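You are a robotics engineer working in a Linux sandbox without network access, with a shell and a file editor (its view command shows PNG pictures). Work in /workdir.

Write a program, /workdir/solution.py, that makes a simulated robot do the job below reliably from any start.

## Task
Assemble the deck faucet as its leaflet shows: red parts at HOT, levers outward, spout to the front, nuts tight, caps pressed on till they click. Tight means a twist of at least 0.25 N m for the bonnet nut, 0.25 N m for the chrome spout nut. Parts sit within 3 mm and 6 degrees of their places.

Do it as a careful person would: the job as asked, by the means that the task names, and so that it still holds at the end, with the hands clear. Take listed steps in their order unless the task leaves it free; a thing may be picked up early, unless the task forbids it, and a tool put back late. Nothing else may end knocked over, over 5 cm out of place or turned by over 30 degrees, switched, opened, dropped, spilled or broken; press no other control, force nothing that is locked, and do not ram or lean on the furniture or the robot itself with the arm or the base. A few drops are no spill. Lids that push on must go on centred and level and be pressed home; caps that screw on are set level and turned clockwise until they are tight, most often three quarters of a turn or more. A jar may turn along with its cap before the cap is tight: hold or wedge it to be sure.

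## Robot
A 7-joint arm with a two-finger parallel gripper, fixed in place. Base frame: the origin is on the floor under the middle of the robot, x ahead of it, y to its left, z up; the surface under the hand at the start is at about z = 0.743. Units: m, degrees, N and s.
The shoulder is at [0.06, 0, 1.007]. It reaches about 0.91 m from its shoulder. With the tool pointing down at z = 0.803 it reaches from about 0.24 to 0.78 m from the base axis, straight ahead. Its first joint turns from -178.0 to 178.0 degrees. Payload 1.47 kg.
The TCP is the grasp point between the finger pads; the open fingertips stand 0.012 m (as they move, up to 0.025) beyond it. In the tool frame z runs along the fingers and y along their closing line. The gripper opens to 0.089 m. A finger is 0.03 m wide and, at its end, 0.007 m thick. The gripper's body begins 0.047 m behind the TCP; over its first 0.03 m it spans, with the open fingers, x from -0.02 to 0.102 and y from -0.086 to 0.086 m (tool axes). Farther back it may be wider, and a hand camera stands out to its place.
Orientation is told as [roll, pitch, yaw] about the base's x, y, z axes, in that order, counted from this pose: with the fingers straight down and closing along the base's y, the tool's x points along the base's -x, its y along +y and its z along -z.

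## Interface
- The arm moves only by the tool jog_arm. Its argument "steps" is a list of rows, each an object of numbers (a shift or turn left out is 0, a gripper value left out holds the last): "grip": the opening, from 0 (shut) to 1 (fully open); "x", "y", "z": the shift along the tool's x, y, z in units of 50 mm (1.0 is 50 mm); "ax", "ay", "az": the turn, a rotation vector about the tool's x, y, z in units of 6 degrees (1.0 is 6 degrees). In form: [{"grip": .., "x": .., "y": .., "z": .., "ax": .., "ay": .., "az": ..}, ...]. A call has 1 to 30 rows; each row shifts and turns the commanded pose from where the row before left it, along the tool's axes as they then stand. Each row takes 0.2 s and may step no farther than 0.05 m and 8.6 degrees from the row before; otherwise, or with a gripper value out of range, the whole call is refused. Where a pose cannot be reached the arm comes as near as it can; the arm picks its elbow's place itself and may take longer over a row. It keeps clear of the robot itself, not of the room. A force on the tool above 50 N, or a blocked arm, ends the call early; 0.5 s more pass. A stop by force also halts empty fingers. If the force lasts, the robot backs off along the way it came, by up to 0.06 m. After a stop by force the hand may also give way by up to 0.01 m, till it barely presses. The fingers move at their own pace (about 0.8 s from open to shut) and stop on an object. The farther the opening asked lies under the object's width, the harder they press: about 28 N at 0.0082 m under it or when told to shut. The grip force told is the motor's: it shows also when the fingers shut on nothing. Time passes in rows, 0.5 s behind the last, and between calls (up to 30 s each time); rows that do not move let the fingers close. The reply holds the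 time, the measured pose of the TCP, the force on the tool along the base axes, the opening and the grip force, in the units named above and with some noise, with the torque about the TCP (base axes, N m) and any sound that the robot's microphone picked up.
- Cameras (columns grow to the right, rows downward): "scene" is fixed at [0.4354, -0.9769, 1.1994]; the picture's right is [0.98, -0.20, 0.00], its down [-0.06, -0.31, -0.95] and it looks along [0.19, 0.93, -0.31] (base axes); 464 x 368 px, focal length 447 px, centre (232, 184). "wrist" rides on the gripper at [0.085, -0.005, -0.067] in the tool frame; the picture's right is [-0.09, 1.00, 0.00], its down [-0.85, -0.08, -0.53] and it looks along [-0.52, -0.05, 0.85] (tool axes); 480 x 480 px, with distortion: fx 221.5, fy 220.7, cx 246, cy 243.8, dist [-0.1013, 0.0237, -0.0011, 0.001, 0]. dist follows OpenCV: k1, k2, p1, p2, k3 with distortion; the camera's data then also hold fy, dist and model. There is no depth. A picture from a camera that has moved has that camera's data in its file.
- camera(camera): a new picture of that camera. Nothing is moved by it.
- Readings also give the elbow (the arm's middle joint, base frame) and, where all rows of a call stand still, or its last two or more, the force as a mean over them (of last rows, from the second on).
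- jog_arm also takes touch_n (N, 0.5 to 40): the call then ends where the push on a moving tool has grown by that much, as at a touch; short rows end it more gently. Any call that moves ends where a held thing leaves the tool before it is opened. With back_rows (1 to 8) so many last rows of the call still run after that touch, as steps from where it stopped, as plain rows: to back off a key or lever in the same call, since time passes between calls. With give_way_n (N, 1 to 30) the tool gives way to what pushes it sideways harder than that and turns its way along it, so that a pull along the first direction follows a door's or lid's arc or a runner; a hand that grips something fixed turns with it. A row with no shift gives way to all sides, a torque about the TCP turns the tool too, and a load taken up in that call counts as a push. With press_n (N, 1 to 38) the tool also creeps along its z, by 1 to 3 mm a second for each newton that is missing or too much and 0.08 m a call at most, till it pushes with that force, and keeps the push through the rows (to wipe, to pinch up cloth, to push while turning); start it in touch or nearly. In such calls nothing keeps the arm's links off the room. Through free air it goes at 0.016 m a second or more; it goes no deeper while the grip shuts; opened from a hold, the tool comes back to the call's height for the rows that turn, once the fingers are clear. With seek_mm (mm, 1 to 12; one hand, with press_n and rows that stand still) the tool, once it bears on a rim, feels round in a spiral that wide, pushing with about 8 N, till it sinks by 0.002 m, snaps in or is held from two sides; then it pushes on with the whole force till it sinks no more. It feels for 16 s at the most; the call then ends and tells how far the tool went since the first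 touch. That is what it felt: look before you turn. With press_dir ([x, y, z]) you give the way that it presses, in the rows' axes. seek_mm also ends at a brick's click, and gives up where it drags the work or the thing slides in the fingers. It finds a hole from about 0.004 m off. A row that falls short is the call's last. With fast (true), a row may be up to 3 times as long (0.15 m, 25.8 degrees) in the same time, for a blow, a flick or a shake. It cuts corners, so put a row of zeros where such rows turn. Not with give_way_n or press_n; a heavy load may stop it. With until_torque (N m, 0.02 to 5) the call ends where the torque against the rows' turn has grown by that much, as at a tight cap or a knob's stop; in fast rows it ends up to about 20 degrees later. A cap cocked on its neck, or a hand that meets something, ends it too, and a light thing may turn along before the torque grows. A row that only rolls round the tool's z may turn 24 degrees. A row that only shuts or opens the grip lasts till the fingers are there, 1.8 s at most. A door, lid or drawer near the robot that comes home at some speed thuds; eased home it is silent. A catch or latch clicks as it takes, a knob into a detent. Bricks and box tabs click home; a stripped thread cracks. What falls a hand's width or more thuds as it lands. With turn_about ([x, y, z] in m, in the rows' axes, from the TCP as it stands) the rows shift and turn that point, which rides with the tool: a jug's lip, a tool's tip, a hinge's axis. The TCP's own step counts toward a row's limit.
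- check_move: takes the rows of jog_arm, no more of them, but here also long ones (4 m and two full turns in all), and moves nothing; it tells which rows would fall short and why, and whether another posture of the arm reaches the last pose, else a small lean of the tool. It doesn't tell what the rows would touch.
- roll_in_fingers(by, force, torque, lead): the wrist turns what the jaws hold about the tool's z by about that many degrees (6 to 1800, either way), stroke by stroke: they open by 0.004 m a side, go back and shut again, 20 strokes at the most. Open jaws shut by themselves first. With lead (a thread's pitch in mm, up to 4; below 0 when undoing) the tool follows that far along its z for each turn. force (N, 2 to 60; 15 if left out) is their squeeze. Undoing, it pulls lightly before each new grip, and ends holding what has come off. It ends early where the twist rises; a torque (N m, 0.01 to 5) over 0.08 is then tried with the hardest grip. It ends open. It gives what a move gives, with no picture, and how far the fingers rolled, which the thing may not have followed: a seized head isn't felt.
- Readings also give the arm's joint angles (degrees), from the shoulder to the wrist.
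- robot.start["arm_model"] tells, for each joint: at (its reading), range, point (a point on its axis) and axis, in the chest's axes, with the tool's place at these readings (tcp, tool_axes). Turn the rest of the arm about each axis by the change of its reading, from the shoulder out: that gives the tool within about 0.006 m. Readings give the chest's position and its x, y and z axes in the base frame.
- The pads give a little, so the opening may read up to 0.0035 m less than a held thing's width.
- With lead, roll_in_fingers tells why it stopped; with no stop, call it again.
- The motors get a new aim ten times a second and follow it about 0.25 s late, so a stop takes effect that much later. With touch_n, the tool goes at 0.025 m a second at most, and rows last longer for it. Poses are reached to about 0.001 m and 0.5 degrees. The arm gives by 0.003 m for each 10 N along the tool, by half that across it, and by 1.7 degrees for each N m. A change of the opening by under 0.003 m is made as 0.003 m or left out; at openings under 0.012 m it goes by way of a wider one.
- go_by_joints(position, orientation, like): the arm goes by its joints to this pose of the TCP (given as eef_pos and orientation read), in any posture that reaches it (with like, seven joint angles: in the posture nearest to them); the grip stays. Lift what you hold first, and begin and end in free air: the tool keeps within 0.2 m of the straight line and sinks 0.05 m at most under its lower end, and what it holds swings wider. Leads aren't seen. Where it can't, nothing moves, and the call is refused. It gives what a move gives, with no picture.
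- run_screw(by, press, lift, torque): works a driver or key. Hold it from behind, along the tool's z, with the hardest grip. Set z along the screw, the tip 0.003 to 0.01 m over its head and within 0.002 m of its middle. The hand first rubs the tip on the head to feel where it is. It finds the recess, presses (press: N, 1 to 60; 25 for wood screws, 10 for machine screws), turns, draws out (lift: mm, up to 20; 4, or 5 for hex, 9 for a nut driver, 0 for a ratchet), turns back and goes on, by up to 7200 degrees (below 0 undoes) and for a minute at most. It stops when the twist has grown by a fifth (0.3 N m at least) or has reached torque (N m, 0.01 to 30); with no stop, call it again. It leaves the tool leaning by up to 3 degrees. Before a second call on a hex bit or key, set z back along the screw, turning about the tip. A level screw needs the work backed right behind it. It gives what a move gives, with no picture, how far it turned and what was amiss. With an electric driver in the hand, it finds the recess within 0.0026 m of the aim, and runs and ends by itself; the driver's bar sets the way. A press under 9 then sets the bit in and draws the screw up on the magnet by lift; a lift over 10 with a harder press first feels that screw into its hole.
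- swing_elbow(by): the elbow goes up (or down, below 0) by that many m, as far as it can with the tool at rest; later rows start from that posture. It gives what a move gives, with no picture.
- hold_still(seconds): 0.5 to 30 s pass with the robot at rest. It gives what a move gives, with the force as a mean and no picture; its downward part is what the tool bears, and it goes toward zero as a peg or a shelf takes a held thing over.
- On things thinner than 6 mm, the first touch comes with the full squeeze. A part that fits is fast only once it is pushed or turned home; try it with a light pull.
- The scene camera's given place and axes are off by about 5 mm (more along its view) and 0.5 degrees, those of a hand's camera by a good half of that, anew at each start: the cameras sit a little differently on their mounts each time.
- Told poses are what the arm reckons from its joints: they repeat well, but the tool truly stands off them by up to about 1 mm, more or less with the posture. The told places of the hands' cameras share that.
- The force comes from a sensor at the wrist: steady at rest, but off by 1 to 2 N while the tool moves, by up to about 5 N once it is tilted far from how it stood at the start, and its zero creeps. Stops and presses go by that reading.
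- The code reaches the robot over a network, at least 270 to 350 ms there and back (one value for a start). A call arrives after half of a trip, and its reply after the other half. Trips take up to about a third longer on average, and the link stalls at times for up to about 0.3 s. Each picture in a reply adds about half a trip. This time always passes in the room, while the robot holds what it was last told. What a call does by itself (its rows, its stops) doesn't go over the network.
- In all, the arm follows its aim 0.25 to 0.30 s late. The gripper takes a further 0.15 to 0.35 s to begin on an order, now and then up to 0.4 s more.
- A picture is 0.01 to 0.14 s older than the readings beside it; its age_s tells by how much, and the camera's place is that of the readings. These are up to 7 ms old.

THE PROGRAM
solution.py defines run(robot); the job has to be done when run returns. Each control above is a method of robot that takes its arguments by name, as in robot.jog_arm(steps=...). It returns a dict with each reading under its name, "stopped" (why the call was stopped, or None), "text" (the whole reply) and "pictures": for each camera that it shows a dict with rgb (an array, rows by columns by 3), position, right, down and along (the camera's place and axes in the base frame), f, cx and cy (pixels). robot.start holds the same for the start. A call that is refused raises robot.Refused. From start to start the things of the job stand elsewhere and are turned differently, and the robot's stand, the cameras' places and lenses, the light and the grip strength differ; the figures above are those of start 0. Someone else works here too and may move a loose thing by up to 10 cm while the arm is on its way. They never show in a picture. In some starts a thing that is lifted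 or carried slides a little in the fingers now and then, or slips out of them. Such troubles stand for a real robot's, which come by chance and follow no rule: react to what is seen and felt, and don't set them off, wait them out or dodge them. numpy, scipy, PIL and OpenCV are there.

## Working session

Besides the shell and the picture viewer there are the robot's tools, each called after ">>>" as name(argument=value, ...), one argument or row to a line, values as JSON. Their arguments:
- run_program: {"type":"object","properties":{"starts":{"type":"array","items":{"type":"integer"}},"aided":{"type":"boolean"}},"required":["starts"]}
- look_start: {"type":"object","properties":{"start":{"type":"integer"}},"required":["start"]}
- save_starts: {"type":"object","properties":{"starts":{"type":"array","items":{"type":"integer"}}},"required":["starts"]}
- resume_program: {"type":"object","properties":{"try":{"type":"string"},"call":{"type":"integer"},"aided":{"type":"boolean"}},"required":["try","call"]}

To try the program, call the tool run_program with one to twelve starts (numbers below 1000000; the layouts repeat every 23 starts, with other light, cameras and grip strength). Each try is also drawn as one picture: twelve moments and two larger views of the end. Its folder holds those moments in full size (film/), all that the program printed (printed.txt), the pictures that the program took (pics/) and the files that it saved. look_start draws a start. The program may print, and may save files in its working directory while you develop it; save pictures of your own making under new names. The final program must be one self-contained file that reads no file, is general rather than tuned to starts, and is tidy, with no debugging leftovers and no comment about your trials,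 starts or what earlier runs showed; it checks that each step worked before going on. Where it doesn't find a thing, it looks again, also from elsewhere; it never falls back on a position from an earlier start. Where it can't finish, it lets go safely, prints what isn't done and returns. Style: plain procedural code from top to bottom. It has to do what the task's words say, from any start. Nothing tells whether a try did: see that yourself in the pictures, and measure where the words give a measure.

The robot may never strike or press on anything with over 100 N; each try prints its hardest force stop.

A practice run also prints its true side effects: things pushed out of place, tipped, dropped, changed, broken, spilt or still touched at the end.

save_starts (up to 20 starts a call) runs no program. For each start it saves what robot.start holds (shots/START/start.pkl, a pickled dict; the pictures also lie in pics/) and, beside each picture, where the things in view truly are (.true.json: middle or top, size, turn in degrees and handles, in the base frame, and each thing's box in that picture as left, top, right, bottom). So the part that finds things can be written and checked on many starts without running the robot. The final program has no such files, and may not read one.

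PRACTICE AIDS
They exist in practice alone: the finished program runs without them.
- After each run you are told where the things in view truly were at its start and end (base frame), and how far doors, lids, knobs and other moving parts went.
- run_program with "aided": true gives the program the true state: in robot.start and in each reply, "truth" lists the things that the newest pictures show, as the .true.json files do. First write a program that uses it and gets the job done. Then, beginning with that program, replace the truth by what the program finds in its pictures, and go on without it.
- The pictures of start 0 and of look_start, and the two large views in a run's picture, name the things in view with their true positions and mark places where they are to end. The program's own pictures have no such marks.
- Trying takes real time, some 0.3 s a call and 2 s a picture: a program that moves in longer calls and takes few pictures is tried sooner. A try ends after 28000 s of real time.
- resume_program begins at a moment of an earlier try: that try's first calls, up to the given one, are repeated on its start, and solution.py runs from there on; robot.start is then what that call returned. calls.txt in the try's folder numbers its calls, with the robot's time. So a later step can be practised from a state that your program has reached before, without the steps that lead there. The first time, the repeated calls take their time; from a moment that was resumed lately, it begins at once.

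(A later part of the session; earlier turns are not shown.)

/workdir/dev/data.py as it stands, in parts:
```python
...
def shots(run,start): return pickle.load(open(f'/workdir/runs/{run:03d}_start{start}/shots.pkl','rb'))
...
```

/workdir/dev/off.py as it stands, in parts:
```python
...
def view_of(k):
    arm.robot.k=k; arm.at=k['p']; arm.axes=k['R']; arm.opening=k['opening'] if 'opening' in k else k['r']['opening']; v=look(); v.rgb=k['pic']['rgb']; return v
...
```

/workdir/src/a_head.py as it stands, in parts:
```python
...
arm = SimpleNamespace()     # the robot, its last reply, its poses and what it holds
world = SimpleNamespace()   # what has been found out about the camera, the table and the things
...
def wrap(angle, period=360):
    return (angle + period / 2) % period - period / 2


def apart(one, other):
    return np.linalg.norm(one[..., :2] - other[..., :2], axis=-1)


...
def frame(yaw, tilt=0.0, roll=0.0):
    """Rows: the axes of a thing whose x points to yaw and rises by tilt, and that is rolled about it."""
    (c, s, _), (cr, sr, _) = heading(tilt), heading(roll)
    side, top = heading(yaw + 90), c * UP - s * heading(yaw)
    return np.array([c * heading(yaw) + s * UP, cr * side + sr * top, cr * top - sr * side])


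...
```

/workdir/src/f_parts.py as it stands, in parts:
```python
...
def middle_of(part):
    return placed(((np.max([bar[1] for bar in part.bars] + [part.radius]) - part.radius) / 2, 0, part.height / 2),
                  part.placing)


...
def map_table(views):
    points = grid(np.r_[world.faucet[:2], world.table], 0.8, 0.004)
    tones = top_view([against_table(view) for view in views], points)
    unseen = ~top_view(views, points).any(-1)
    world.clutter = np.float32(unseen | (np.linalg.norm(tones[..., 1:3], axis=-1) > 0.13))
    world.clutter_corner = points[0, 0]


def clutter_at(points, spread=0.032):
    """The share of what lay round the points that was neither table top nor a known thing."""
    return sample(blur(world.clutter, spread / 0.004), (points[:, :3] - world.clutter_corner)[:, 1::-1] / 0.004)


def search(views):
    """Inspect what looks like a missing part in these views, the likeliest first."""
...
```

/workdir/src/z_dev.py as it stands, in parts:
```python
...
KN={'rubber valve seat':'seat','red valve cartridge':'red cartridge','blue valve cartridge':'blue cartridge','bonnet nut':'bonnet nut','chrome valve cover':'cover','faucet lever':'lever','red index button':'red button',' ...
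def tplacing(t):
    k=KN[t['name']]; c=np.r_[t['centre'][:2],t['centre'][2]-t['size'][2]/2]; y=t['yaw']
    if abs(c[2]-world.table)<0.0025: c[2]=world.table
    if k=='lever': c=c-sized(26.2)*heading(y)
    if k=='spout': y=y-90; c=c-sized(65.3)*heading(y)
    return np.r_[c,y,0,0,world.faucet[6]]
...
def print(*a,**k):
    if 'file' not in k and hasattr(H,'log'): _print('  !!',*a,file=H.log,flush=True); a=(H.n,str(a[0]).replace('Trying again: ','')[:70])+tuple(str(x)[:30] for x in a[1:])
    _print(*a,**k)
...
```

```bash
cd /workdir && cat src/z_dev.py; for f in end.py res.py lg.py tr.py pics.py spots.py reinspect.py; do echo "## $f"; cat dev/$f; done; ls runs/029_start48
```

```text
import pickle,sys,time,traceback
np.set_printoptions(precision=4,suppress=True,linewidth=200)
KN={'rubber valve seat':'seat','red valve cartridge':'red cartridge','blue valve cartridge':'blue cartridge','bonnet nut':'bonnet nut','chrome valve cover':'cover','faucet lever':'lever','red index button':'red button','blue index button':'blue button','white bearing ring':'ring','swing spout':'spout','chrome spout nut':'spout nut','black dome cap':'cap'}
def tplacing(t):
    k=KN[t['name']]; c=np.r_[t['centre'][:2],t['centre'][2]-t['size'][2]/2]; y=t['yaw']
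    if abs(c[2]-world.table)<0.0025: c[2]=world.table
    if k=='lever': c=c-sized(26.2)*heading(y)
    if k=='spout': y=y-90; c=c-sized(65.3)*heading(y)
    return np.r_[c,y,0,0,world.faucet[6]]
class H:
    shots=[]; calls=[]; alltruth=[]; truth=[]; n=0; part=None
    def __init__(s,r):
        s.r=r; s.start=r.start; s.Refused=r.Refused; H.log=open('log.txt','w')
        if 'wrist' not in s.start['pictures']: s.start=dict(s.start,pictures=r.camera(camera='wrist')['pictures']); H.n=1
    def __getattr__(s,name):
        def call(quiet=False,**kw):
            st=[]; f=sys._getframe(1); part=None
            while f and f.f_code.co_name not in ('run','_run'):
                st.append(f.f_code.co_name); part=part or f.f_locals.get('part') if f.f_code.co_name[0]!='<' else part; f=f.f_back
            st='/'.join(n for n in st[::-1] if n not in ('jog','look','persist') and n[0]!='<')
            r=getattr(s.r,name)(**kw); H.n+=1; H.truth=r.get('truth') or []
            pn=part and part.placing is not None and (part.name,part.placing.copy())
            if name=='camera':
                H.alltruth+=H.truth
                if not quiet:
                    H.shots.append(dict(n=H.n,tag=st,pic=r['pictures'][kw['camera']],p=arm.at,R=arm.axes,opening=arm.opening,pose=arm.pose.copy(),truth=H.truth,part=pn,hold=arm.hold.copy() if arm.held else None))
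                    print(H.n,st,'picture',len(H.shots)-1,file=H.log,flush=True)
                return r
            ex=[l for l in r['text'].split('\n') if l.split(':')[0] not in ('clock','eef_pos','orientation','contact_force','torque','opening','grip_force','joint angles','elbow','chest position','chest axes',"joints allow a turn about the tool's z of",'mean force','stops so far')]
            ex=' | '.join(e.split('; the commanded')[0].replace('the force on the tool changed by as much as was asked','touch') for e in ex)
            T=[t for t in H.truth if part and KN.get(t['name'])==part.name]; t=T and min(T,key=lambda t:np.linalg.norm(np.subtract(t['centre'],r['eef_pos'])))
            H.calls.append(dict(n=H.n,tag=st,name=name,kw={k:v for k,v in kw.items() if k!='steps'},r={k:v for k,v in r.items() if k not in('pictures','text')},ex=ex,part=pn,goal=getattr(arm,'pose',None)))
            print(H.n,r['clock'],st,pn and pn[0],r['eef_pos'],r['orientation'],'F',r['contact_force'],'Tz',r['torque'][2],'o',r['opening'],ex,('TRUE %s %s tilt %s'%(t['centre'],t['yaw'],t['tilt'])) if t else '',file=H.log,flush=True)
            return r
        return call
def DEBUG(guess,found):
    print('  guess',guess.name,'%.2f'%getattr(guess,'likeness',0),guess.placing[:2].round(3),'->',' | '.join('%s r%d m%.2f l%.2f q%.2f e%d %s'%(p.name,p.placing[5],p.merit,p.likeness,p.sharpness,p.evidence,((p.placing-guess.placing)[:2]*1000).round()) for p in sorted(found,key=lambda p:-p.merit)[:2]),file=H.log,flush=True)
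def DEBUG2(*a): print('  dbg',*a,file=H.log,flush=True)
_fp=fit_part
def fit_part(part,views,fr,w):
    r=_fp(part,views,fr,w)
    if (fr[2] or len(views)>1) and hasattr(H,'log'): print('  confirm',part.name,len(views),'q%.2f'%r[1],((r[0]-part.placing)[:3]*1000).round(1),file=H.log,flush=True)
    return r
_print=print
def print(*a,**k):
    if 'file' not in k and hasattr(H,'log'): _print('  !!',*a,file=H.log,flush=True); a=(H.n,str(a[0]).replace('Trying again: ','')[:70])+tuple(str(x)[:30] for x in a[1:])
    _print(*a,**k)
_run=run
def run(robot):
    try:
        _run(H(robot))
        if H.alltruth and hasattr(world,'faucet'):
            H.end=robot.camera(camera='scene').get('truth',[])+robot.camera(camera='wrist').get('truth',[]); world.end=H.end
    finally: pickle.dump(dict(shots=H.shots,calls=H.calls,world={k:v for k,v in vars(world).items() if k!='bare'},arm=dict(shoulder=arm.shoulder,camera=arm.camera)),open('shots.pkl','wb'))
## end.py
"""end.py run...: last seen true state of each part against its place (dz mm / off mm / tilt / yaw)"""
import sys; sys.path.insert(0,'/workdir/dev')
from data import *
Z={'seat':[12],'red cartridge':[46.5],'blue cartridge':[46.5],'bonnet nut':[35.4],'cover':[31.3],'lever':[57],'red button':[71.5],'blue button':[71.5],'ring':[27.3,68.5],'spout':[54.3],'spout nut':[78.5],'cap':[93.3]}
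for run in map(int,sys.argv[1:]):
  for s in starts(run):
    D=shots(run,s); F=D['world'].get('faucet')
    if F is None: continue
    R=np.array([uu(F[3]),uu(F[3]+90),[0,0,1]]); E={}
    for T in [c[1] for c in sorted([(c['n'],c['r'].get('truth') or []) for c in D['calls']]+[(c['n'],c['truth']) for c in D['shots']],key=lambda c:c[0])]+[D['world'].get('end',[])]:
        for t in T:
            if t['name'] not in KN: continue
            k=KN[t['name']]; p=R@(t['centre']-F[:3])*1000/F[6]; y=t['yaw']-F[3]; dy=0
            if k=='lever': p=p-26.2*uu(y); dy=(y-90*np.sign(p[1])+180)%360-180
            if k=='spout': p=p-65.3*uu(y-90); dy=(y+90+180)%360-180
            site=round(p[1]/101); off=np.hypot(p[0],p[1]-101*site)
            if off<8 and abs(site)<2 and p[2]>0:
                i=int(k=='ring' and p[2]>50); E[(list(Z).index(k),k,site,i)]=(p[2]-Z[k][i],off,t['tilt'],dy)
    print(run,s,len(E),' '.join('%s%+.0f'%(k[1].split()[-1][:3],v[0])+('o%.0f'%v[1])*int(v[1]>2.2)+('t%d'%v[2])*int(2<v[2]<178)+('y%.0f'%v[3])*int(abs(v[3])>1.5) for k,v in sorted(E.items())))
## res.py
"""res.py run...: summary of the runs"""
import sys,re; sys.path.insert(0,'/workdir/dev')
from data import *
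S={}
for run in map(int,sys.argv[1:]):
  for s in starts(run):
    L=open(f'/workdir/runs/{run:03d}_start{s}/log.txt').read(); out=[]
    for n,r,v in re.findall(r'dbg (.*?) (\{.*\}|-?\d+) short (\S+)',L):
        if r=='{}': out.append(n.split()[0][:3]+n.split()[-1][:2]*(' ' in n)+' '+v)
        else: out[-1]+=('k' if n=='key' else 's' if 'seek' in r else 'p')+v
    print(run,s,', '.join(out))
## lg.py
"""usage: lg.py run start from to [regex]: compact log in the faucet's frame (mm)"""
import sys,re; sys.path.insert(0,'/workdir/dev')
from data import *
run,start,a,b=map(int,sys.argv[1:5]); D=shots(run,start); F=D['world']['faucet']; R=np.array([uu(F[3]),uu(F[3]+90),[0,0,1]])
L={int(l.split()[0]):l for l in open(f'/workdir/runs/{run:03d}_start{start}/log.txt') if l[0].isdigit()}
f=lambda v,n=1:','.join('%.*f'%(n,x) for x in v)
print('faucet',F)
C={c['n']:c for c in D['calls']}
for n in range(a,b+1):
    if n not in L or (len(sys.argv)>5 and not re.search(sys.argv[5],L[n])): continue
    if n not in C: print(n,'/'.join(L[n].strip().split(' ',1)[1].split('/')[-2:])); continue
    c=C[n]; r=c['r']; m=re.search(r'TRUE (\[.*\]) (\S+) tilt (\S+)',L[n])
    t=' T %s y%.0f t%s'%(f(R@(eval(m[1])-F[:3])*1000),float(m[2])-F[3],m[3]) if m else ''
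    print(n,'/'.join(c['tag'].split('/')[-2:]),f(R@(r['eef_pos']-F[:3])*1000),'y%.0f'%((r['orientation'][2]-F[3])%360-180),'F',f(R@r['contact_force'],0),'Tz%.2f'%r['torque'][2],'o%.1f'%(r['opening']*1000),c['ex'].replace('the tool went since the first touch','went').replace('stopped in row','row')[:90]+t)
## tr.py
"""tr.py run start regex [from to]: how the true places of things change, in the faucet's frame"""
import sys,re; sys.path.insert(0,'/workdir/dev')
from data import *
run,start=map(int,sys.argv[1:3]); D=shots(run,start); F=D['world']['faucet']; R=np.array([uu(F[3]),uu(F[3]+90),[0,0,1]])
a,b=map(int,sys.argv[4:6]) if len(sys.argv)>4 else (0,10**6)
seen=set()
for c in sorted([dict(n=c['n'],tag=c['tag'],T=c['r'].get('truth') or []) for c in D['calls']]+[dict(n=c['n'],tag=c['tag'],T=c['truth']) for c in D['shots']],key=lambda c:c['n']):
    for t in c['T']:
        if not re.search(sys.argv[3],t['name']): continue
        k=(t['name'],tuple(t['centre']),t['tilt']//5)
        if k in seen: continue
        seen.add(k)
        if a<=c['n']<=b: print(c['n'],'/'.join(c['tag'].split('/')[-2:]),t['name'],(R@(t['centre']-F[:3])*1000).round(1),'yaw %.0f'%(t['yaw']-F[3]),'tilt',t['tilt'])
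## pics.py
"""pics.py run:start:call ... : the pictures at these calls, with the part's outline"""
exec(open('dev/off.py').read()); exec(open('dev/closeset.py').read())
ims=[]; K=float(sys.argv[1])
for a in sys.argv[2:]:
    run,s,n=map(int,a.split(':')); D=shots(run,s); vars(world).update(D['world']); k=[k for k in D['shots'] if k['n']<=n][-1]; v=view_of(k)
    if K<=1 or not k['part']: ims.append(label(cv2.resize(v.rgb,(390,390)),a)); continue
    p=new_part(*k['part']); im,off=crop(v,middle_of(p),int(195/K),K); ims.append(label(draw(v,outline_of(p,p.placing,v),p.placing,im,K,off),a))
save(ims,min(4,len(ims)))
## spots.py
exec(open('dev/off.py').read())
ims=[]
for a in sys.argv[1:]:
    run,s=map(int,a.split(':')); D=shots(run,s); vars(world).update(D['world']); arm.shoulder=D['arm']['shoulder']
    V=[view_of(k) for k in D['shots'] if 'survey' in k['tag']]
    for v in V: v.tones=np.float32(v.rgb)
    P=grid(np.r_[world.faucet[:2],world.table],0.8,0.002); im=np.ascontiguousarray(top_view(V,P))
    im[:802,:802][cv2.resize(world.clutter,(801,801))>0.5]*=[1,0.6,1]
    px=lambda p:tuple(int(v) for v in ((p[:2]-P[0,0,:2])/0.002)[::-1])
    arm.pose=D['calls'][-1]['goal']
    for p in free_spots(solids_but()+finished_faucet(),np.arange(0.3,0.71,0.02)): cv2.circle(im,px(p),2,(0,255,0),-1)
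    for p in world.loose: cv2.circle(im,px(p.placing),8,(255,0,0),1)
    ims.append(im[150:650][::-1,::-1])
save(ims,2)
## reinspect.py
"""reinspect.py run:start[:calls,..] : run inspect again on the stored close views"""
exec(open('dev/off.py').read())
import collections,os
R=collections.defaultdict(list)
def DEBUG(g,f): H.found=sorted(f,key=lambda p:-p.merit)
for a in sys.argv[1:]:
    a=a.split(':'); run,s=int(a[0]),int(a[1]); D=shots(run,s); vars(world).update(D['world']); arm.shoulder=D['arm']['shoulder']
    world.fixed=world.fixed[:7]; world.done=0
    for k in D['shots']:
        if 'look_down_on' not in k['tag'] or (len(a)>2 and str(k['n']) not in a[2].split(',')): continue
        if len(a)==2 and k['part'][0] not in os.environ.get('K','spout').split(','): continue
        world.loose=[]; v=view_of(k); look_down_on=lambda g:v; b=inspect(new_part(*k['part']))
        T=[t for t in k['truth'] if b and KN.get(t['name'])==b.name]; e=''
        if T:
            p=min((tplacing(t) for t in T),key=lambda p:apart(p,b.placing)); e='err %s %.0f'%(((b.placing-p)[:3]*1000).round(1),wrap(b.placing[3]-p[3]))
        print(run,s,k['n'],k['part'][0],'->',b and b.name,' | '.join('%s t%d r%d m%.2f l%.2f q%.2f'%(p.name,*p.placing[4:6],p.merit,p.likeness,p.sharpness) for p in ([b] if b else [])+[p for p in H.found if p is not b][:1]),e)
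calls.txt
film
film.png
log.txt
pics
printed.txt
shots.pkl
solution.py
```

```bash
cd /workdir && grep -n '!!\|guess' runs/029_start48/log.txt | cut -c1-220 | head -50; echo; grep -n '!!\|guess' runs/029_start41/log.txt | cut -c1-230 | head -70
```

```text
37:  guess blue button 0.96 [ 0.769 -0.346] -> blue button r0 m1.87 l0.97 q0.78 e20 [ 2. -2.] | cap r0 m1.21 l0.72 q0.31 e2 [4. 0.]
40:  guess cap 0.93 [ 0.522 -0.288] -> cap r0 m1.80 l0.94 q0.72 e12 [-2. -1.] | seat r0 m1.25 l0.73 q0.38 e4 [-4.  2.]
43:  guess red button 0.92 [0.559 0.164] -> red button r0 m1.85 l0.96 q0.79 e23 [-1.  0.] | red cartridge r0 m1.32 l0.86 q0.18 e-8 [1. 3.]
46:  guess lever 0.91 [ 0.645 -0.44 ] -> lever r0 m1.71 l0.90 q0.63 e45 [-1.  1.] | cap r0 m1.20 l0.75 q0.58 e15 [-1.  1.]
50:  guess lever 0.90 [0.46 0.32] -> lever r0 m1.65 l0.86 q0.58 e48 [ 2. -1.] | cap r0 m1.22 l0.72 q0.63 e20 [ 2. -1.]
53:  guess seat 0.90 [ 0.749 -0.226] -> seat r0 m1.79 l0.93 q0.71 e25 [-1. -0.] | cap r0 m1.17 l0.76 q0.28 e1 [-2.  3.]
56:  guess spout nut 0.89 [0.717 0.309] -> spout nut r0 m1.77 l0.92 q0.69 e42 [-1. -1.] | ring r0 m1.13 l0.66 q0.40 e14 [-1. -1.]
59:  guess ring 0.89 [ 0.814 -0.203] -> ring r0 m1.80 l0.87 q0.86 e53 [-1. -1.] | spout nut r0 m1.40 l0.79 q0.51 e21 [-1. -1.]
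62:  guess ring 0.89 [0.772 0.127] -> ring r0 m1.79 l0.90 q0.84 e50 [-1.  1.] | spout nut r0 m1.37 l0.80 q0.49 e19 [-1.  1.]
65:  guess seat 0.89 [0.697 0.107] -> seat r0 m1.81 l0.91 q0.79 e31 [ 0. -0.] | cap r0 m1.14 l0.74 q0.22 e-1 [-3.  1.]
68:  guess red cartridge 0.87 [ 0.674 -0.298] -> red cartridge r0 m1.67 l0.87 q0.59 e46 [ 1. -3.] | red button r0 m1.09 l0.72 q0.39 e6 [ 2. -2.]
71:  guess cover 0.83 [0.569 0.284] -> cover r0 m1.73 l0.88 q0.71 e58 [ 1. -1.] | cap r0 m1.00 l0.62 q0.26 e0 [ 1. -3.]
74:  guess cover 0.80 [ 0.599 -0.236] -> cover r0 m1.74 l0.87 q0.74 e56 [-2. -1.] | cap r0 m0.96 l0.67 q0.23 e-1 [-16.  -3.]
77:  guess bonnet nut 0.78 [ 0.669 -0.211] -> bonnet nut r0 m1.59 l0.70 q0.78 e52 [ 1. -2.] | bonnet nut r0 m0.67 l0.51 q0.11 e-13 [ 5. 29.]
80:  guess bonnet nut 0.76 [0.634 0.204] -> bonnet nut r0 m1.70 l0.79 q0.83 e69 [-1.  1.] | red cartridge r0 m0.50 l0.45 q0.10 e-24 [11.  2.]
83:  guess blue cartridge 0.75 [0.544 0.084] -> blue cartridge r0 m1.58 l0.80 q0.56 e30 [ 1. -1.] | seat r0 m1.24 l0.61 q0.50 e11 [ 1. -1.]
86:  guess spout 0.71 [ 0.374 -0.172] -> 
89:  guess spout 0.70 [0.244 0.373] -> spout r0 m1.42 l0.72 q0.40 e51 [  -6. -117.] | cap r0 m1.05 l0.69 q0.25 e0 [-21. -69.]
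95:  guess cap 0.94 [ 0.52  -0.289] -> cap r0 m1.80 l0.95 q0.71 e12 [-0. -0.] | seat r0 m1.24 l0.74 q0.37 e3 [-2.  3.]
113:  guess bonnet nut 0.79 [0.634 0.205] -> bonnet nut r0 m1.72 l0.80 q0.84 e69 [0. 0.]
128:  guess seat 0.91 [0.697 0.106] -> seat r0 m1.80 l0.92 q0.78 e30 [-0.  0.] | cap r0 m1.15 l0.75 q0.22 e-1 [3. 0.]
143:  guess bonnet nut 0.70 [ 0.671 -0.213] -> bonnet nut r0 m1.60 l0.71 q0.78 e53 [0. 0.] | bonnet nut r0 m0.59 l0.48 q0.11 e-13 [18. 26.]
158:  guess ring 0.90 [0.771 0.127] -> ring r0 m1.84 l0.91 q0.85 e59 [-0. -0.] | spout nut r0 m1.39 l0.80 q0.49 e20 [-0.  0.]
165:  !! Trying again: the fingers met something over the ring.
169:  guess cap 0.95 [ 0.501 -0.345] -> cap r0 m1.79 l0.93 q0.72 e12 [0. 1.] | seat r0 m1.27 l0.75 q0.36 e3 [-2. -2.]
184:  guess ring 0.91 [0.771 0.127] -> ring r0 m1.81 l0.91 q0.84 e57 [ 0. -0.] | spout nut r0 m1.38 l0.80 q0.49 e19 [0. 0.]
191:  !! Trying again: the fingers met something over the ring.
195:  guess cap 0.93 [ 0.483 -0.368] -> cap r0 m1.81 l0.94 q0.74 e14 [0. 1.] | seat r0 m1.28 l0.76 q0.36 e3 [-2. -2.]
210:  guess ring 0.91 [0.771 0.127] -> ring r0 m1.80 l0.91 q0.85 e61 [0. 0.] | spout nut r0 m1.37 l0.80 q0.51 e22 [0. 0.]
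217:  !! Trying again: the fingers met something over the ring.
221:  guess cap 0.94 [ 0.483 -0.368] -> cap r0 m1.80 l0.94 q0.72 e12 [2. 0.] | seat r0 m1.23 l0.75 q0.27 e0 [ 2. -2.]
236:  guess ring 0.91 [0.771 0.127] -> ring r0 m1.82 l0.91 q0.84 e54 [ 0. -0.] | spout nut r0 m1.40 l0.80 q0.51 e22 [ 0. -0.]
243:  !! Trying again: the fingers met something over the ring.
247:  guess cap 0.94 [ 0.483 -0.368] -> cap r0 m1.81 l0.94 q0.73 e14 [1. 0.] | seat r0 m1.26 l0.75 q0.34 e2 [ 4. -2.]
262:  guess ring 0.91 [0.771 0.127] -> ring r0 m1.82 l0.91 q0.86 e54 [-0. -0.] | spout nut r0 m1.38 l0.80 q0.49 e21 [ 0. -0.]
269:  !! Trying again: the fingers met something over the ring.
273:  guess cap 0.94 [ 0.483 -0.368] -> cap r0 m1.81 l0.95 q0.72 e13 [1. 0.] | seat r0 m1.26 l0.75 q0.34 e2 [ 1. -3.]
288:  guess ring 0.91 [0.771 0.127] -> ring r0 m1.81 l0.91 q0.83 e53 [0. 0.] | spout nut r0 m1.39 l0.80 q0.50 e20 [0. 0.]
295:  !! Trying again: the fingers met something over the ring.
299:  guess cap 0.95 [ 0.483 -0.369] -> cap r0 m1.81 l0.95 q0.73 e13 [1. 0.] | seat r0 m1.27 l0.75 q0.35 e3 [-1. -3.]
314:  guess ring 0.91 [0.771 0.127] -> ring r0 m1.80 l0.91 q0.83 e51 [-0.  0.] | spout nut r0 m1.40 l0.81 q0.51 e21 [-0.  0.]
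321:  !! Trying again: the fingers met something over the ring.
322:  !! Stopped: it failed too often. Not done: seat at HOT, seat at COLD, red cartridge at HOT, blue cartridge at COLD, bonnet nut at HOT, bonnet nut at COLD, cover at HOT, cover at COLD, lever at HOT, lever at COLD, r

37:  guess blue button 0.96 [0.603 0.277] -> blue button r0 m1.78 l0.99 q0.59 e9 [ 0. -0.] | cap r0 m1.05 l0.65 q0.22 e0 [ 3. -2.]
40:  guess red button 0.96 [ 0.548 -0.208] -> red button r0 m1.81 l0.96 q0.71 e15 [-2. -1.] | red cartridge r0 m1.14 l0.74 q0.20 e-4 [-2.  2.]
43:  guess cap 0.93 [ 0.741 -0.106] -> cap r0 m1.82 l0.95 q0.76 e19 [0. 1.] | seat r0 m1.25 l0.75 q0.32 e3 [-1. -1.]
46:  guess seat 0.90 [ 0.596 -0.123] -> seat r0 m1.76 l0.87 q0.77 e22 [0. 1.] | cap r0 m1.28 l0.78 q0.27 e0 [1. 4.]
49:  guess cover 0.90 [ 0.816 -0.146] -> cover r0 m1.72 l0.89 q0.65 e33 [-2.  0.] | seat r0 m1.09 l0.59 q0.49 e8 [-2.  0.]
52:  guess seat 0.90 [0.538 0.364] -> seat r0 m1.79 l0.91 q0.76 e23 [-1.  3.] | cap r0 m1.23 l0.75 q0.33 e3 [-2. -0.]
55:  guess spout nut 0.90 [0.648 0.464] -> spout nut r0 m1.75 l0.91 q0.69 e27 [3. 3.] | ring r0 m1.17 l0.65 q0.51 e17 [3. 3.]
58:  guess lever 0.89 [ 0.584 -0.335] -> lever r0 m1.59 l0.82 q0.55 e30 [-2.  1.] | cap r0 m1.37 l0.80 q0.58 e13 [-2.  0.]
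61:  guess spout 0.87 [0.533 0.17 ] -> spout r0 m1.56 l0.79 q0.54 e61 [ 1. -1.] | lever r0 m1.17 l0.75 q0.34 e9 [ 3. -8.]
64:  guess cover 0.85 [0.693 0.329] -> cover r0 m1.71 l0.88 q0.66 e33 [0. 0.] | cap r0 m1.03 l0.61 q0.29 e1 [-2. -0.]
67:  guess red cartridge 0.85 [0.593 0.447] -> red cartridge r0 m1.62 l0.82 q0.59 e33 [1. 3.] | red button r0 m1.09 l0.69 q0.42 e5 [0. 3.]
70:  guess ring 0.83 [0.596 0.167] -> ring r0 m1.79 l0.89 q0.81 e38 [-0.  2.] | spout nut r0 m1.39 l0.79 q0.48 e15 [-1.  2.]
73:  guess bonnet nut 0.83 [ 0.676 -0.208] -> bonnet nut r0 m1.74 l0.88 q0.72 e37 [1. 1.]
76:  guess bonnet nut 0.81 [0.616 0.359] -> bonnet nut r0 m1.64 l0.88 q0.52 e20 [2. 2.]
79:  guess lever 0.79 [0.611 0.561] -> lever r0 m1.67 l0.89 q0.57 e26 [0. 0.] | cap r0 m1.31 l0.81 q0.54 e8 [1. 0.]
82:  guess ring 0.75 [ 0.676 -0.056] -> ring r0 m1.79 l0.87 q0.85 e43 [-1.  3.] | spout nut r0 m1.33 l0.73 q0.51 e18 [-1.  3.]
85:  guess blue cartridge 0.57 [0.853 0.309] -> 
88:  guess blue cartridge 0.55 [ 0.718 -0.043] -> seat r0 m1.42 l0.60 q0.64 e14 [2. 0.] | blue cartridge r0 m1.14 l0.59 q0.48 e16 [2. 1.]
91:  guess blue cartridge 0.54 [ 0.886 -0.081] -> 
94:  guess blue cartridge 0.51 [0.416 0.679] -> blue button r0 m1.21 l0.57 q0.27 e0 [-5.  8.]
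114:  guess blue cartridge 0.57 [ 0.883 -0.078] -> 
117:  guess blue cartridge 0.53 [0.413 0.684] -> blue button r0 m1.21 l0.57 q0.28 e0 [-4.  2.]
137:  guess blue cartridge 0.67 [0.846 0.286] -> 
140:  guess blue cartridge 0.65 [ 0.874 -0.059] -> 
143:  guess blue cartridge 0.58 [0.483 0.713] -> bonnet nut r0 m1.08 l0.50 q0.16 e-5 [-4.  0.] | blue cartridge r106 m0.98 l0.63 q0.25 e0 [4. 3.]
146:  guess blue cartridge 0.55 [0.408 0.687] -> blue button r0 m1.22 l0.58 q0.29 e1 [ 2. -0.]
167:  guess blue cartridge 0.61 [0.491 0.708] -> blue cartridge r106 m1.23 l0.62 q0.24 e-1 [-0. 11.]
170:  guess blue cartridge 0.58 [ 0.876 -0.057] -> 
173:  guess blue cartridge 0.50 [0.483 0.703] -> bonnet nut r0 m1.09 l0.50 q0.17 e-5 [-4. 11.] | red cartridge r0 m1.08 l0.52 q0.20 e-2 [7. 9.]
174:  !! Stopped: the blue cartridge was not found. Not done: seat at HOT, seat at COLD, red cartridge at HOT, blue cartridge at COLD, bonnet nut at HOT, bonnet nut at COLD, cover at HOT, cover at COLD, lever at HOT, lever at COLD
```

```bash
cd /workdir && cat dev/off.py dev/closeset.py dev/data.py | head -80; grep -n '!!' runs/029_start40/log.txt | cut -c1-260
```

```text
import sys; sys.path.insert(0,'/workdir/dev')
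from data import *
exec(open('/workdir/solution.py').read())
class Fake:
    def camera(s,camera): return dict(pictures=dict(wrist=s.k['pic']))
arm.robot=Fake(); arm.shoulder=np.array([0.06,0,1.007]); arm.held=None
def view_of(k):
    arm.robot.k=k; arm.at=k['p']; arm.axes=k['R']; arm.opening=k['opening'] if 'opening' in k else k['r']['opening']; v=look(); v.rgb=k['pic']['rgb']; return v
straighten=lambda p:0
def close_sets(runs=(19,20),tag='look_down_on'):
    for run in runs:
        for s in starts(run):
            D=shots(run,s); vars(world).update(D['world']); S=[k for k in D['shots'] if k['tag'].split('/')[0] in('survey','measure_faucet')]
            upgrade([view_of(k) for k in S])
            for i,k in enumerate(D['shots']):
                if tag in k['tag']: yield '%d/%d/%d'%(run,s,i),k,D['shots'][i+1:]
def draw(v,o,pl,im,k=1,off=(0,0),c=(0,255,0)):
    for x,y in (project(v,placed(o[:,0],pl))-off+.5)*k-.5: cv2.circle(im,(int(round(x)),int(round(y))),1,c,-1)
    return im
def crop(v,p,h=50,k=3):
    c=project(v,p[:3]).astype(int); im=np.pad(v.rgb,((300,300),(300,300),(0,0)))[c[1]+300-h:c[1]+300+h,c[0]+300-h:c[0]+300+h]
    return cv2.resize(im,None,fx=k,fy=k,interpolation=cv2.INTER_CUBIC),c-h
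import glob,pickle,numpy as np,cv2,sys,time
np.set_printoptions(precision=4,suppress=True,linewidth=220)
def shots(run,start): return pickle.load(open(f'/workdir/runs/{run:03d}_start{start}/shots.pkl','rb'))
def starts(run): return sorted(int(p.split('start')[-1]) for p in glob.glob(f'/workdir/runs/{run:03d}_start*'))
def save(ims,cols=4,name='tmp/s.png',k=1):
    ims=[np.clip(i,0,255).astype(np.uint8) for i in ims]; ims=[np.dstack([i]*3) if i.ndim==2 else i for i in ims]
    if k!=1: ims=[cv2.resize(i,None,fx=k,fy=k,interpolation=cv2.INTER_AREA if k<1 else cv2.INTER_CUBIC) for i in ims]
    H=max(i.shape[0] for i in ims);W=max(i.shape[1] for i in ims)
    ims=[np.pad(i,((0,H-i.shape[0]),(0,W-i.shape[1]),(0,0))) for i in ims]
    while len(ims)%cols: ims.append(ims[0]*0)
    cv2.imwrite('/workdir/'+name,np.vstack([np.hstack(ims[i:i+cols]) for i in range(0,len(ims),cols)])[...,::-1])
def label(im,t,at=(3,14),c=(0,255,0),k=0.5):
    im=np.ascontiguousarray(np.clip(im,0,255).astype(np.uint8)); cv2.putText(im,str(t),at,0,k,c,1,cv2.LINE_AA); return im
KN={'rubber valve seat':'seat','red valve cartridge':'red cartridge','blue valve cartridge':'blue cartridge','bonnet nut':'bonnet nut','chrome valve cover':'cover','faucet lever':'lever','red index button':'red button','blue index button':'blue button','white bearing ring':'ring','swing spout':'spout','chrome spout nut':'spout nut','black dome cap':'cap'}
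def uu(a): return np.array([np.cos(np.radians(a)),np.sin(np.radians(a)),0])
def tpart(t):
    k=KN[t['name']]; c=np.r_[t['centre'][:2],t['foot_top_z'][0]]; y=t['yaw']
    if k=='lever': c=c-(t['size'][0]-t['size'][1])/2*uu(y)
    if k=='spout': y=y-90; c=c-(t['size'][1]-t['size'][0])/2*uu(y)
    return dict(kind=k,at=c,yaw=y,tilt=t['tilt'],size=t['size'])
def tparts(S):
    T={}
    for k in S:
        for t in k['truth'] or []:
            if t['name'] in KN: T[(t['name'],tuple(np.round(t['centre'],2)))]=tpart(t)
    return sorted(T.values(),key=lambda t:list(KN.values()).index(t['kind']))
155:  !! Trying again: the cover is no longer where it was.
160:  !! Trying again: the cover is not where it was.
179:  !! Trying again: a move was stopped: stopped in row 14: the arm was blocked (arm near the robot's body); the commanded pose is now the measured one.
201:  !! Trying again: a move was stopped: stopped in row 14: the arm was blocked (arm near the robot's body); the commanded pose is now the measured one.
220:  !! Trying again: a move was stopped: stopped in row 13: the arm was blocked (arm near the robot's body); the commanded pose is now the measured one.
242:  !! Trying again: a move was stopped: stopped in row 15: the arm was blocked (arm near the robot's body); the commanded pose is now the measured one.
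264:  !! Trying again: a move was stopped: stopped in row 14: the arm was blocked (arm near the robot's body); the commanded pose is now the measured one.
265:  !! Stopped: it failed too often. Not done: seat at HOT, seat at COLD, red cartridge at HOT, blue cartridge at COLD, bonnet nut at HOT, bonnet nut at COLD, cover at HOT, cover at COLD, lever at HOT, lever at COLD, red button at HOT, blue button at COLD, r
```

```bash
cd /workdir && sed -n '156,166p' runs/029_start48/log.txt | cut -c1-260; echo; sed -n '150,202p' runs/029_start40/log.txt | cut -c1-240; sed -n '87,88p' runs/029_start41/log.txt | cut -c1-100
```

```text
126 329.1 bring_within_reach/look_again/inspect/look_down_on/look_from/travel ring [0.7019, 0.1147, 0.8473] [0.2, 14.8, -170.0] F [-0.2, 0.2, -0.9] Tz -0.01 o 0.0509  TRUE [0.771, 0.127, 0.735] 111.0 tilt 0
127 bring_within_reach/look_again/inspect/look_down_on/look_from picture 42
  guess ring 0.90 [0.771 0.127] -> ring r0 m1.84 l0.91 q0.85 e59 [-0. -0.] | spout nut r0 m1.39 l0.80 q0.49 e20 [-0.  0.]
128 333.1 bring_within_reach/take/travel ring [0.771, 0.1276, 0.7758] [0.0, 9.9, -171.3] F [-0.1, 0.5, -0.7] Tz -0.01 o 0.0509  TRUE [0.771, 0.127, 0.735] 111.0 tilt 0
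129 bring_within_reach/take/confirm picture 43
  confirm ring 1 q0.57 [-0.2 -0.1 -0.2]
  confirm ring 2 q0.71 [-0. -0.  0.]
130 334.9 bring_within_reach/take/move ring [0.7713, 0.1278, 0.7688] [0.0, 10.0, -171.3] F [-0.2, 0.8, -0.4] Tz -0.02 o 0.0509  TRUE [0.771, 0.127, 0.735] 111.0 tilt 0
131 336.3 bring_within_reach/take/feel_towards ring [0.7711, 0.1278, 0.7682] [0.0, 9.9, -171.3] F [-0.4, 0.5, -0.2] Tz -0.01 o 0.0509 stopped in row 3: touch TRUE [0.771, 0.127, 0.735] 111.0 tilt 0
  !! Trying again: the fingers met something over the ring.
132 338.8 back_off None [0.771, 0.1277, 0.8296] [-0.1, 10.0, -171.3] F [-0.3, 0.5, -0.6] Tz -0.01 o 0.0509  

121 bring_within_reach/look_again/inspect/look_down_on/look_from picture 41
  guess cover 0.82 [ 0.854 -0.268] -> cover r0 m1.62 l0.82 q0.61 e34 [ 0. -0.] | seat r0 m1.23 l0.69 q0.43 e8 [-0. -0.]
122 305.4 bring_within_reach/take/travel cover [0.8488, -0.2687, 0.8063] [-0.2, 45.1, -177.2] F [0.1, 0.1, 0.0] Tz -0.02 o 0.0637  TRUE [0.916, -0.266, 0.751] -90.0 tilt 0
123 bring_within_reach/take/confirm picture 42
  confirm cover 1 q0.03 [ 0.3 -0.1 -0.3]
  !! Trying again: the cover is no longer where it was.
124 307.3 back_off None [0.8485, -0.2688, 0.8329] [-0.2, 45.0, -177.2] F [-0.3, -0.3, -0.1] Tz 0.02 o 0.0637  
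125 311.1 bring_within_reach/look_again/inspect/look_down_on/look_from/travel cover [0.7847, -0.2478, 0.8396] [-0.2, 15.1, 161.4] F [0.1, 0.2, 0.1] Tz -0.01 o 0.0637  TRUE [0.947, -0.265, 0.751] -90.0 tilt 0
126 bring_within_reach/look_again/inspect/look_down_on/look_from picture 43
  guess cover 0.82 [ 0.854 -0.268] -> 
  !! Trying again: the cover is not where it was.
127 313.4 back_off None [0.7847, -0.2478, 0.8397] [-0.2, 15.1, 161.4] F [-0.1, 0.2, 0.2] Tz -0.01 o 0.0637  
128 318.2 bring_within_reach/find_missing/look_from/travel None [0.4571, -0.4218, 1.093] [0.1, 12.0, 133.1] F [-0.2, 0.3, 0.4] Tz -0.01 o 0.0889  
129 bring_within_reach/find_missing/look_from picture 44
130 321.7 bring_within_reach/find_missing/look_from/travel None [0.5862, -0.2421, 1.0929] [-0.2, 12.0, 155.1] F [0.0, 0.1, 0.3] Tz 0.0 o 0.0889  
131 bring_within_reach/find_missing/look_from picture 45
132 325.2 bring_within_reach/find_missing/look_from/travel None [0.6389, -0.0275, 1.0928] [-0.1, 11.9, 177.3] F [-0.5, -0.1, 0.2] Tz 0.0 o 0.0889  
133 bring_within_reach/find_missing/look_from picture 46
134 328.8 bring_within_reach/find_missing/look_from/travel None [0.6074, 0.1917, 1.0925] [0.2, 12.2, -160.9] F [-0.2, -0.2, 0.1] Tz 0.0 o 0.0889  
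135 bring_within_reach/find_missing/look_from picture 47
136 332.3 bring_within_reach/find_missing/look_from/travel None [0.4957, 0.3824, 1.0922] [0.3, 12.1, -138.7] F [-0.2, -0.7, 0.0] Tz 0.01 o 0.0889  
137 bring_within_reach/find_missing/look_from picture 48
138 335.6 bring_within_reach/find_missing/look_from/travel None [0.3609, 0.2635, 1.0926] [0.0, 0.0, -138.6] F [-0.5, 0.2, 0.0] Tz 0.0 o 0.0889  
139 bring_within_reach/find_missing/look_from picture 49
140 339.5 bring_within_reach/find_missing/look_from/travel None [0.4594, -0.0189, 1.0932] [0.2, 0.1, 177.3] F [0.0, 0.4, 0.1] Tz 0.0 o 0.0889  
141 bring_within_reach/find_missing/look_from picture 50
142 343.5 bring_within_reach/find_missing/look_from/travel None [0.3343, -0.2911, 1.0928] [0.1, 0.1, 133.4] F [-0.5, 0.0, 0.1] Tz 0.0 o 0.0889  
143 bring_within_reach/find_missing/look_from picture 51
144 348.9 bring_within_reach/find_missing/search/inspect/look_down_on/look_from/travel cover [0.0589, -0.0643, 1.0927] [-0.1, 0.7, 102.6] F [-0.1, 0.2, 0.2] Tz -0.01 o 0.0637 out of reach, approached as far as the arm can: row 14 (row 14: t
  !! Trying again: a move was stopped: stopped in row 14: the arm was blocked (arm near the robot's body); the commanded pose is now the measured one.
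145 349.9 back_off None [0.0591, -0.0644, 1.0928] [-0.1, 0.6, 102.7] F [-0.4, 0.2, 0.4] Tz -0.01 o 0.0637  
146 355.0 bring_within_reach/find_missing/look_from/travel None [0.4586, -0.422, 1.0923] [0.2, 11.8, 133.5] F [-0.4, 0.2, 0.2] Tz 0.01 o 0.0889  
147 bring_within_reach/find_missing/look_from picture 52
148 357.7 bring_within_reach/find_missing/look_from/untwist/travel None [0.4029, -0.3634, 1.0936] [-0.2, 12.0, 133.2] F [-0.1, 0.2, 0.4] Tz 0.0 o 0.0889  
149 360.5 bring_within_reach/find_missing/look_from/untwist/straighten None [0.4034, -0.3633, 1.093] [0.0, 0.2, 133.2] F [-0.2, 0.0, 0.2] Tz -0.01 o 0.0889  
150 361.7 bring_within_reach/find_missing/look_from/untwist/straighten/move None [0.4036, -0.3632, 1.0941] [0.1, -0.3, 133.7] F [0.2, -0.2, 0.4] Tz -0.01 o 0.0889  
151 364.8 bring_within_reach/find_missing/look_from/travel None [0.5865, -0.2427, 1.0937] [0.0, 11.9, 155.1] F [-0.1, 0.1, 0.3] Tz -0.01 o 0.0889  
152 bring_within_reach/find_missing/look_from picture 53
153 368.3 bring_within_reach/find_missing/look_from/travel None [0.6384, -0.0271, 1.0935] [0.0, 11.8, 177.5] F [-0.1, 0.2, 0.4] Tz -0.01 o 0.0889  
154 bring_within_reach/find_missing/look_from picture 54
155 371.8 bring_within_reach/find_missing/look_from/travel None [0.6066, 0.1918, 1.0929] [0.0, 11.8, -160.9] F [0.0, 0.0, 0.3] Tz -0.01 o 0.0889  
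156 bring_within_reach/find_missing/look_from picture 55
157 375.3 bring_within_reach/find_missing/look_from/travel None [0.4941, 0.3822, 1.0931] [0.0, 12.0, -138.8] F [-0.2, -0.1, -0.1] Tz -0.01 o 0.0889  
158 bring_within_reach/find_missing/look_from picture 56
159 378.6 bring_within_reach/find_missing/look_from/travel None [0.3614, 0.2635, 1.0931] [-0.1, 0.1, -138.7] F [-0.5, 0.2, 0.2] Tz 0.0 o 0.0889  
160 bring_within_reach/find_missing/look_from picture 57
161 382.6 bring_within_reach/find_missing/look_from/travel None [0.4611, -0.0188, 1.0926] [0.0, 0.3, 177.3] F [-0.2, 0.2, 0.4] Tz 0.0 o 0.0889  
162 bring_within_reach/find_missing/look_from picture 58
163 386.5 bring_within_reach/find_missing/look_from/travel None [0.3353, -0.292, 1.094] [0.3, -0.3, 133.5] F [-0.2, 0.2, 0.4] Tz 0.0 o 0.0889  
164 bring_within_reach/find_missing/look_from picture 59
165 392.1 bring_within_reach/find_missing/search/inspect/look_down_on/look_from/travel cover [0.0733, -0.0601, 1.0915] [-0.3, 0.5, 92.5] F [-0.5, 0.2, 0.1] Tz 0.0 o 0.0637 out of reach, approached as far as the arm can: row 13 (row 13: the 
  !! Trying again: a move was stopped: stopped in row 14: the arm was blocked (arm near the robot's body); the commanded pose is now the measured one.
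166 393.2 back_off None [0.0733, -0.0603, 1.0916] [-0.2, 0.4, 92.5] F [-0.4, -0.1, 0.1] Tz 0.0 o 0.0637  
70 take_stock/search/inspect/look_down_on/look_from picture 33
  guess blue cartridge 0.55 [ 0.718 -0.043] -> seat r0 m1.42 l0.60 q0.64 e14 [2. 0.] | blue cartridg
```

```bash
cd /workdir && sed -n '84,89p' runs/029_start48/log.txt | cut -c1-200; python dev/tr.py 29 48 'swing spout' | head -3; python dev/pics.py 1 29:48:69 29:48:71 29:41:70 29:48:127
```

```text
68 185.0 take_stock/search/inspect/look_down_on/look_from/travel spout [0.3301, -0.1523, 1.0546] [-0.1, 14.9, 151.1] F [-0.3, 0.3, -0.3] Tz 0.0 o 0.0371  TRUE [0.763, -0.005, 0.769] -171.0 tilt 0
69 take_stock/search/inspect/look_down_on/look_from picture 32
  guess spout 0.71 [ 0.374 -0.172] -> 
70 193.3 take_stock/search/inspect/look_down_on/look_from/travel spout [0.2333, 0.4401, 0.8556] [-0.3, 0.1, 97.2] F [0.0, 0.3, 0.0] Tz 0.0 o 0.0371  TRUE [0.763, -0.005, 0.769] -171.0 tilt 0
71 take_stock/search/inspect/look_down_on/look_from picture 33
  guess spout 0.70 [0.244 0.373] -> spout r0 m1.42 l0.72 q0.40 e51 [  -6. -117.] | cap r0 m1.05 l0.69 q0.25 e0 [-21. -69.]
1 survey/straighten swing spout [-119.5    2.1  -22.7] yaw 0 tilt 0
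```

View /workdir/tmp/s.png

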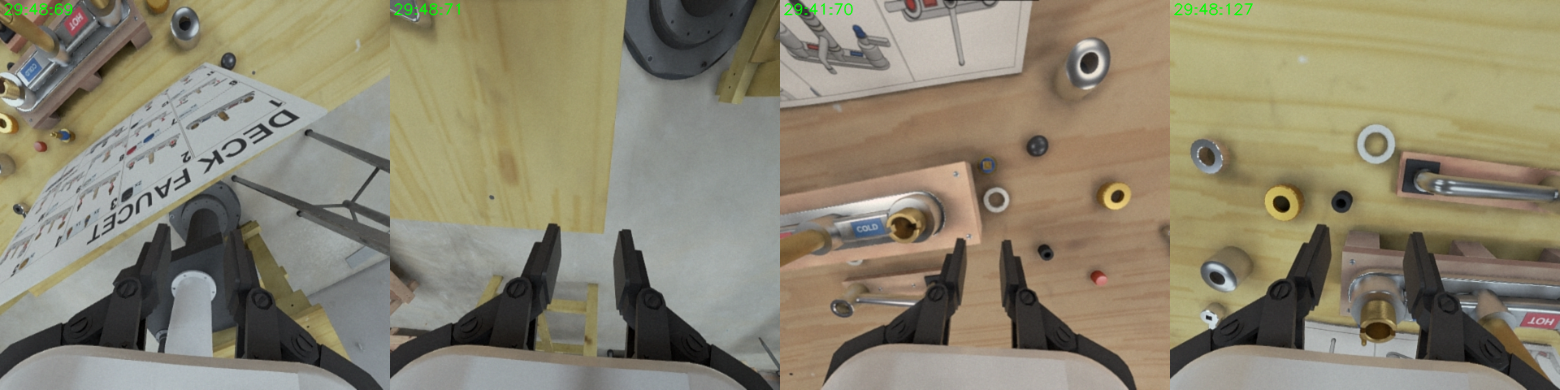

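```bash
cd /workdir && cat dev/stock.py | head -40; cat > dev/sp.py <<'E'
exec(open('dev/off.py').read())
for p in sorted(glob.glob('runs/02[1-9]_start*')):
    run,s=int(p[5:8]),int(p.split('start')[1])
    try: D=shots(run,s)
    except Exception: continue
    F=D['world'].get('faucet')
    if F is None or not D['shots']: continue
    T=[t for k in D['shots'][:12] for t in k['truth'] if t['name']=='swing spout']
    if T: print(run,s,s%23,(frame(F[3])@(T[0]['centre']-F[:3])*1000).round(),round(wrap(T[0]['yaw']-F[3])),end=' ; ')
E
python dev/sp.py
```

```text
"""stock.py run start: truth against the final list of loose parts"""
exec(open('dev/off.py').read())
run,s=map(int,sys.argv[1:3]); D=shots(run,s); vars(world).update(D['world']); T={}
for k in D['shots']:
    for t in k['truth']:
        if t['name'] in KN: T[(t['name'],tuple(np.round(t['centre'],2)))]=t
for t in T.values():
    P=[p for p in world.loose if apart(middle_of(p),np.array(t['centre']))<(0.06 if p.kind=='spout' else 0.035)]
    if t['tilt']>10 or not P or P[0].name!=KN[t['name']] or P[0].toppled: print(KN[t['name']],t['tilt'],t['centre'],'r %.2f az %.0f'%(apart(np.array(t['centre']),D['arm']['shoulder']),bearing(np.array(t['centre'])-D['arm']['shoulder'])),'->',[(p.name,int(p.placing[5])) for p in P])
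print('faucet',world.faucet)
21 0 0 [-120.    2.  -26.] 0 ; 21 1 1 [-120.    3.  -26.] 0 ; 21 22 22 [-119.    3.  -24.] 0 ; 21 3 3 [-120.    3.  -23.] 1 ; 22 1 1 [-120.    3.  -25.] 0 ; 22 22 22 [-119.    3.  -25.] 0 ; 22 3 3 [-120.    2.  -23.] 1 ; 22 5 5 [-130.    1.  -25.] -9 ; 23 22 22 [-119.    3.  -25.] 0 ; 23 3 3 [-120.    3.  -24.] 0 ; 23 5 5 [-130.    1.  -25.] -9 ; 23 6 6 [-120.    1.  -25.] 0 ; 27 16 16 [-290.  -67.  -38.] 1 ; 28 25 2 [-120.    2.  -23.] 0 ; 28 27 4 [-120.    1.  -26.] 0 ; 28 30 7 [-120.    3.  -27.] 0 ; 28 31 8 [-120.    3.  -25.] 0 ; 28 32 9 [-124.  -26.  -26.] -6 ; 28 33 10 [-121.    2.  -23.] 0 ; 28 34 11 [-120.    1.  -24.] 0 ; 29 35 12 [-120.    2.  -23.] 0 ; 29 36 13 [-119.    3.  -24.] 0 ; 29 37 14 [-120.    2.  -27.] 0 ; 29 38 15 [-115.    0.  -26.] 5 ; 29 39 16 [-121.    2.  -24.] 1 ; 29 40 17 [-120.    2.  -23.] 0 ; 29 41 18 [-120.    3.  -26.] 1 ; 29 48 2 [-120.    2.  -23.] 0 ; 
```

```bash
cd /workdir && cat > dev/guess.py <<'E'
"""guess.py names run:start... : rank of the true places among the guesses"""
exec(open('dev/off.py').read())
names=sys.argv[1].split(',')
for a in sys.argv[2:]:
    run,s=map(int,a.split(':')); D=shots(run,s); vars(world).update(D['world']); arm.shoulder=D['arm']['shoulder']
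    world.fixed=world.fixed[:7]; world.done=0; world.loose=[]; world.stocked=False; world.upset=set()
    S=[k for k in D['shots'] if 'survey' in k['tag']]; V=[view_of(k) for k in S]; map_table(V)
    T=[t for k in S for t in k['truth'] if t['name'] in KN]
    out=[]
    def inspect(g):
        ok=any(KN[t['name']]==g.name and apart(tplacing(t),g.placing)<0.02 for t in T)
        out.append('%s%s %.2f c%.2f d%.2f'%('*'*ok,g.name[:6],g.likeness,clutter_at(middle_of(g)[None])[0],apart(g.placing,world.faucet)))
    missing=lambda:names
    search(V); print(a,' | '.join(out[:5]))
E
time python dev/guess.py spout 29:48 28:25 28:27 28:30 28:31 28:32 28:33 28:34 29:35 29:36 29:37 29:38 29:39 29:40 29:41
```

```text
29:48 spout 0.71 c0.23 d0.31 | spout 0.70 c0.26 d0.56 | spout 0.66 c0.31 d0.55 | spout 0.55 c0.42 d0.49
28:25 *spout 0.83 c0.21 d0.14 | spout 0.76 c0.22 d0.59 | spout 0.72 c0.24 d0.30 | spout 0.70 c0.22 d0.57 | spout 0.70 c0.29 d0.55
28:27 *spout 0.81 c0.16 d0.14 | spout 0.61 c0.33 d0.58 | spout 0.60 c0.34 d0.47 | spout 0.59 c0.33 d0.65 | spout 0.59 c0.34 d0.51
28:30 *spout 0.83 c0.03 d0.14 | spout 0.71 c0.24 d0.70 | spout 0.70 c0.23 d0.71 | spout 0.66 c0.29 d0.70 | spout 0.64 c0.30 d0.63
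28:31 *spout 0.79 c0.32 d0.14 | spout 0.63 c0.14 d0.22 | spout 0.62 c0.29 d0.54 | spout 0.54 c0.37 d0.48 | spout 0.53 c0.38 d0.48
28:32 *spout 0.75 c0.19 d0.12 | spout 0.63 c0.31 d0.64 | spout 0.53 c0.37 d0.72 | spout 0.51 c0.39 d0.59
28:33 *spout 0.79 c0.02 d0.14 | spout 0.73 c0.25 d0.69 | spout 0.72 c0.29 d0.67 | spout 0.71 c0.27 d0.71 | spout 0.69 c0.31 d0.56
28:34 *spout 0.80 c0.05 d0.14 | spout 0.67 c0.30 d0.67 | spout 0.66 c0.30 d0.70 | spout 0.66 c0.30 d0.70 | spout 0.64 c0.32 d0.55
29:35 *spout 0.77 c0.34 d0.14 | spout 0.65 c0.30 d0.55 | spout 0.59 c0.34 d0.55 | spout 0.57 c0.34 d0.60 | spout 0.55 c0.41 d0.57
29:36 *spout 0.76 c0.02 d0.14 | spout 0.71 c0.18 d0.36 | spout 0.70 c0.22 d0.72 | spout 0.67 c0.28 d0.62 | spout 0.67 c0.25 d0.77
29:37 *spout 0.72 c0.02 d0.14 | spout 0.67 c0.28 d0.56 | spout 0.59 c0.31 d0.64 | spout 0.58 c0.38 d0.57 | spout 0.56 c0.38 d0.56
29:38 *spout 0.79 c0.05 d0.14 | spout 0.66 c0.21 d0.73 | spout 0.63 c0.32 d0.57 | spout 0.61 c0.33 d0.59 | spout 0.57 c0.35 d0.74
29:39 *spout 0.83 c0.06 d0.14 | spout 0.71 c0.25 d0.58 | spout 0.66 c0.29 d0.73 | spout 0.66 c0.31 d0.59 | spout 0.65 c0.30 d0.46
29:40 *spout 0.78 c0.00 d0.14 | spout 0.65 c0.17 d0.42 | spout 0.63 c0.32 d0.51 | spout 0.62 c0.28 d0.71
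29:41 *spout 0.87 c0.16 d0.14 | spout 0.64 c0.20 d0.39 | spout 0.62 c0.31 d0.52 | spout 0.60 c0.33 d0.65
real	1m9.987s
user	1m10.129s
sys	0m1.034s
```

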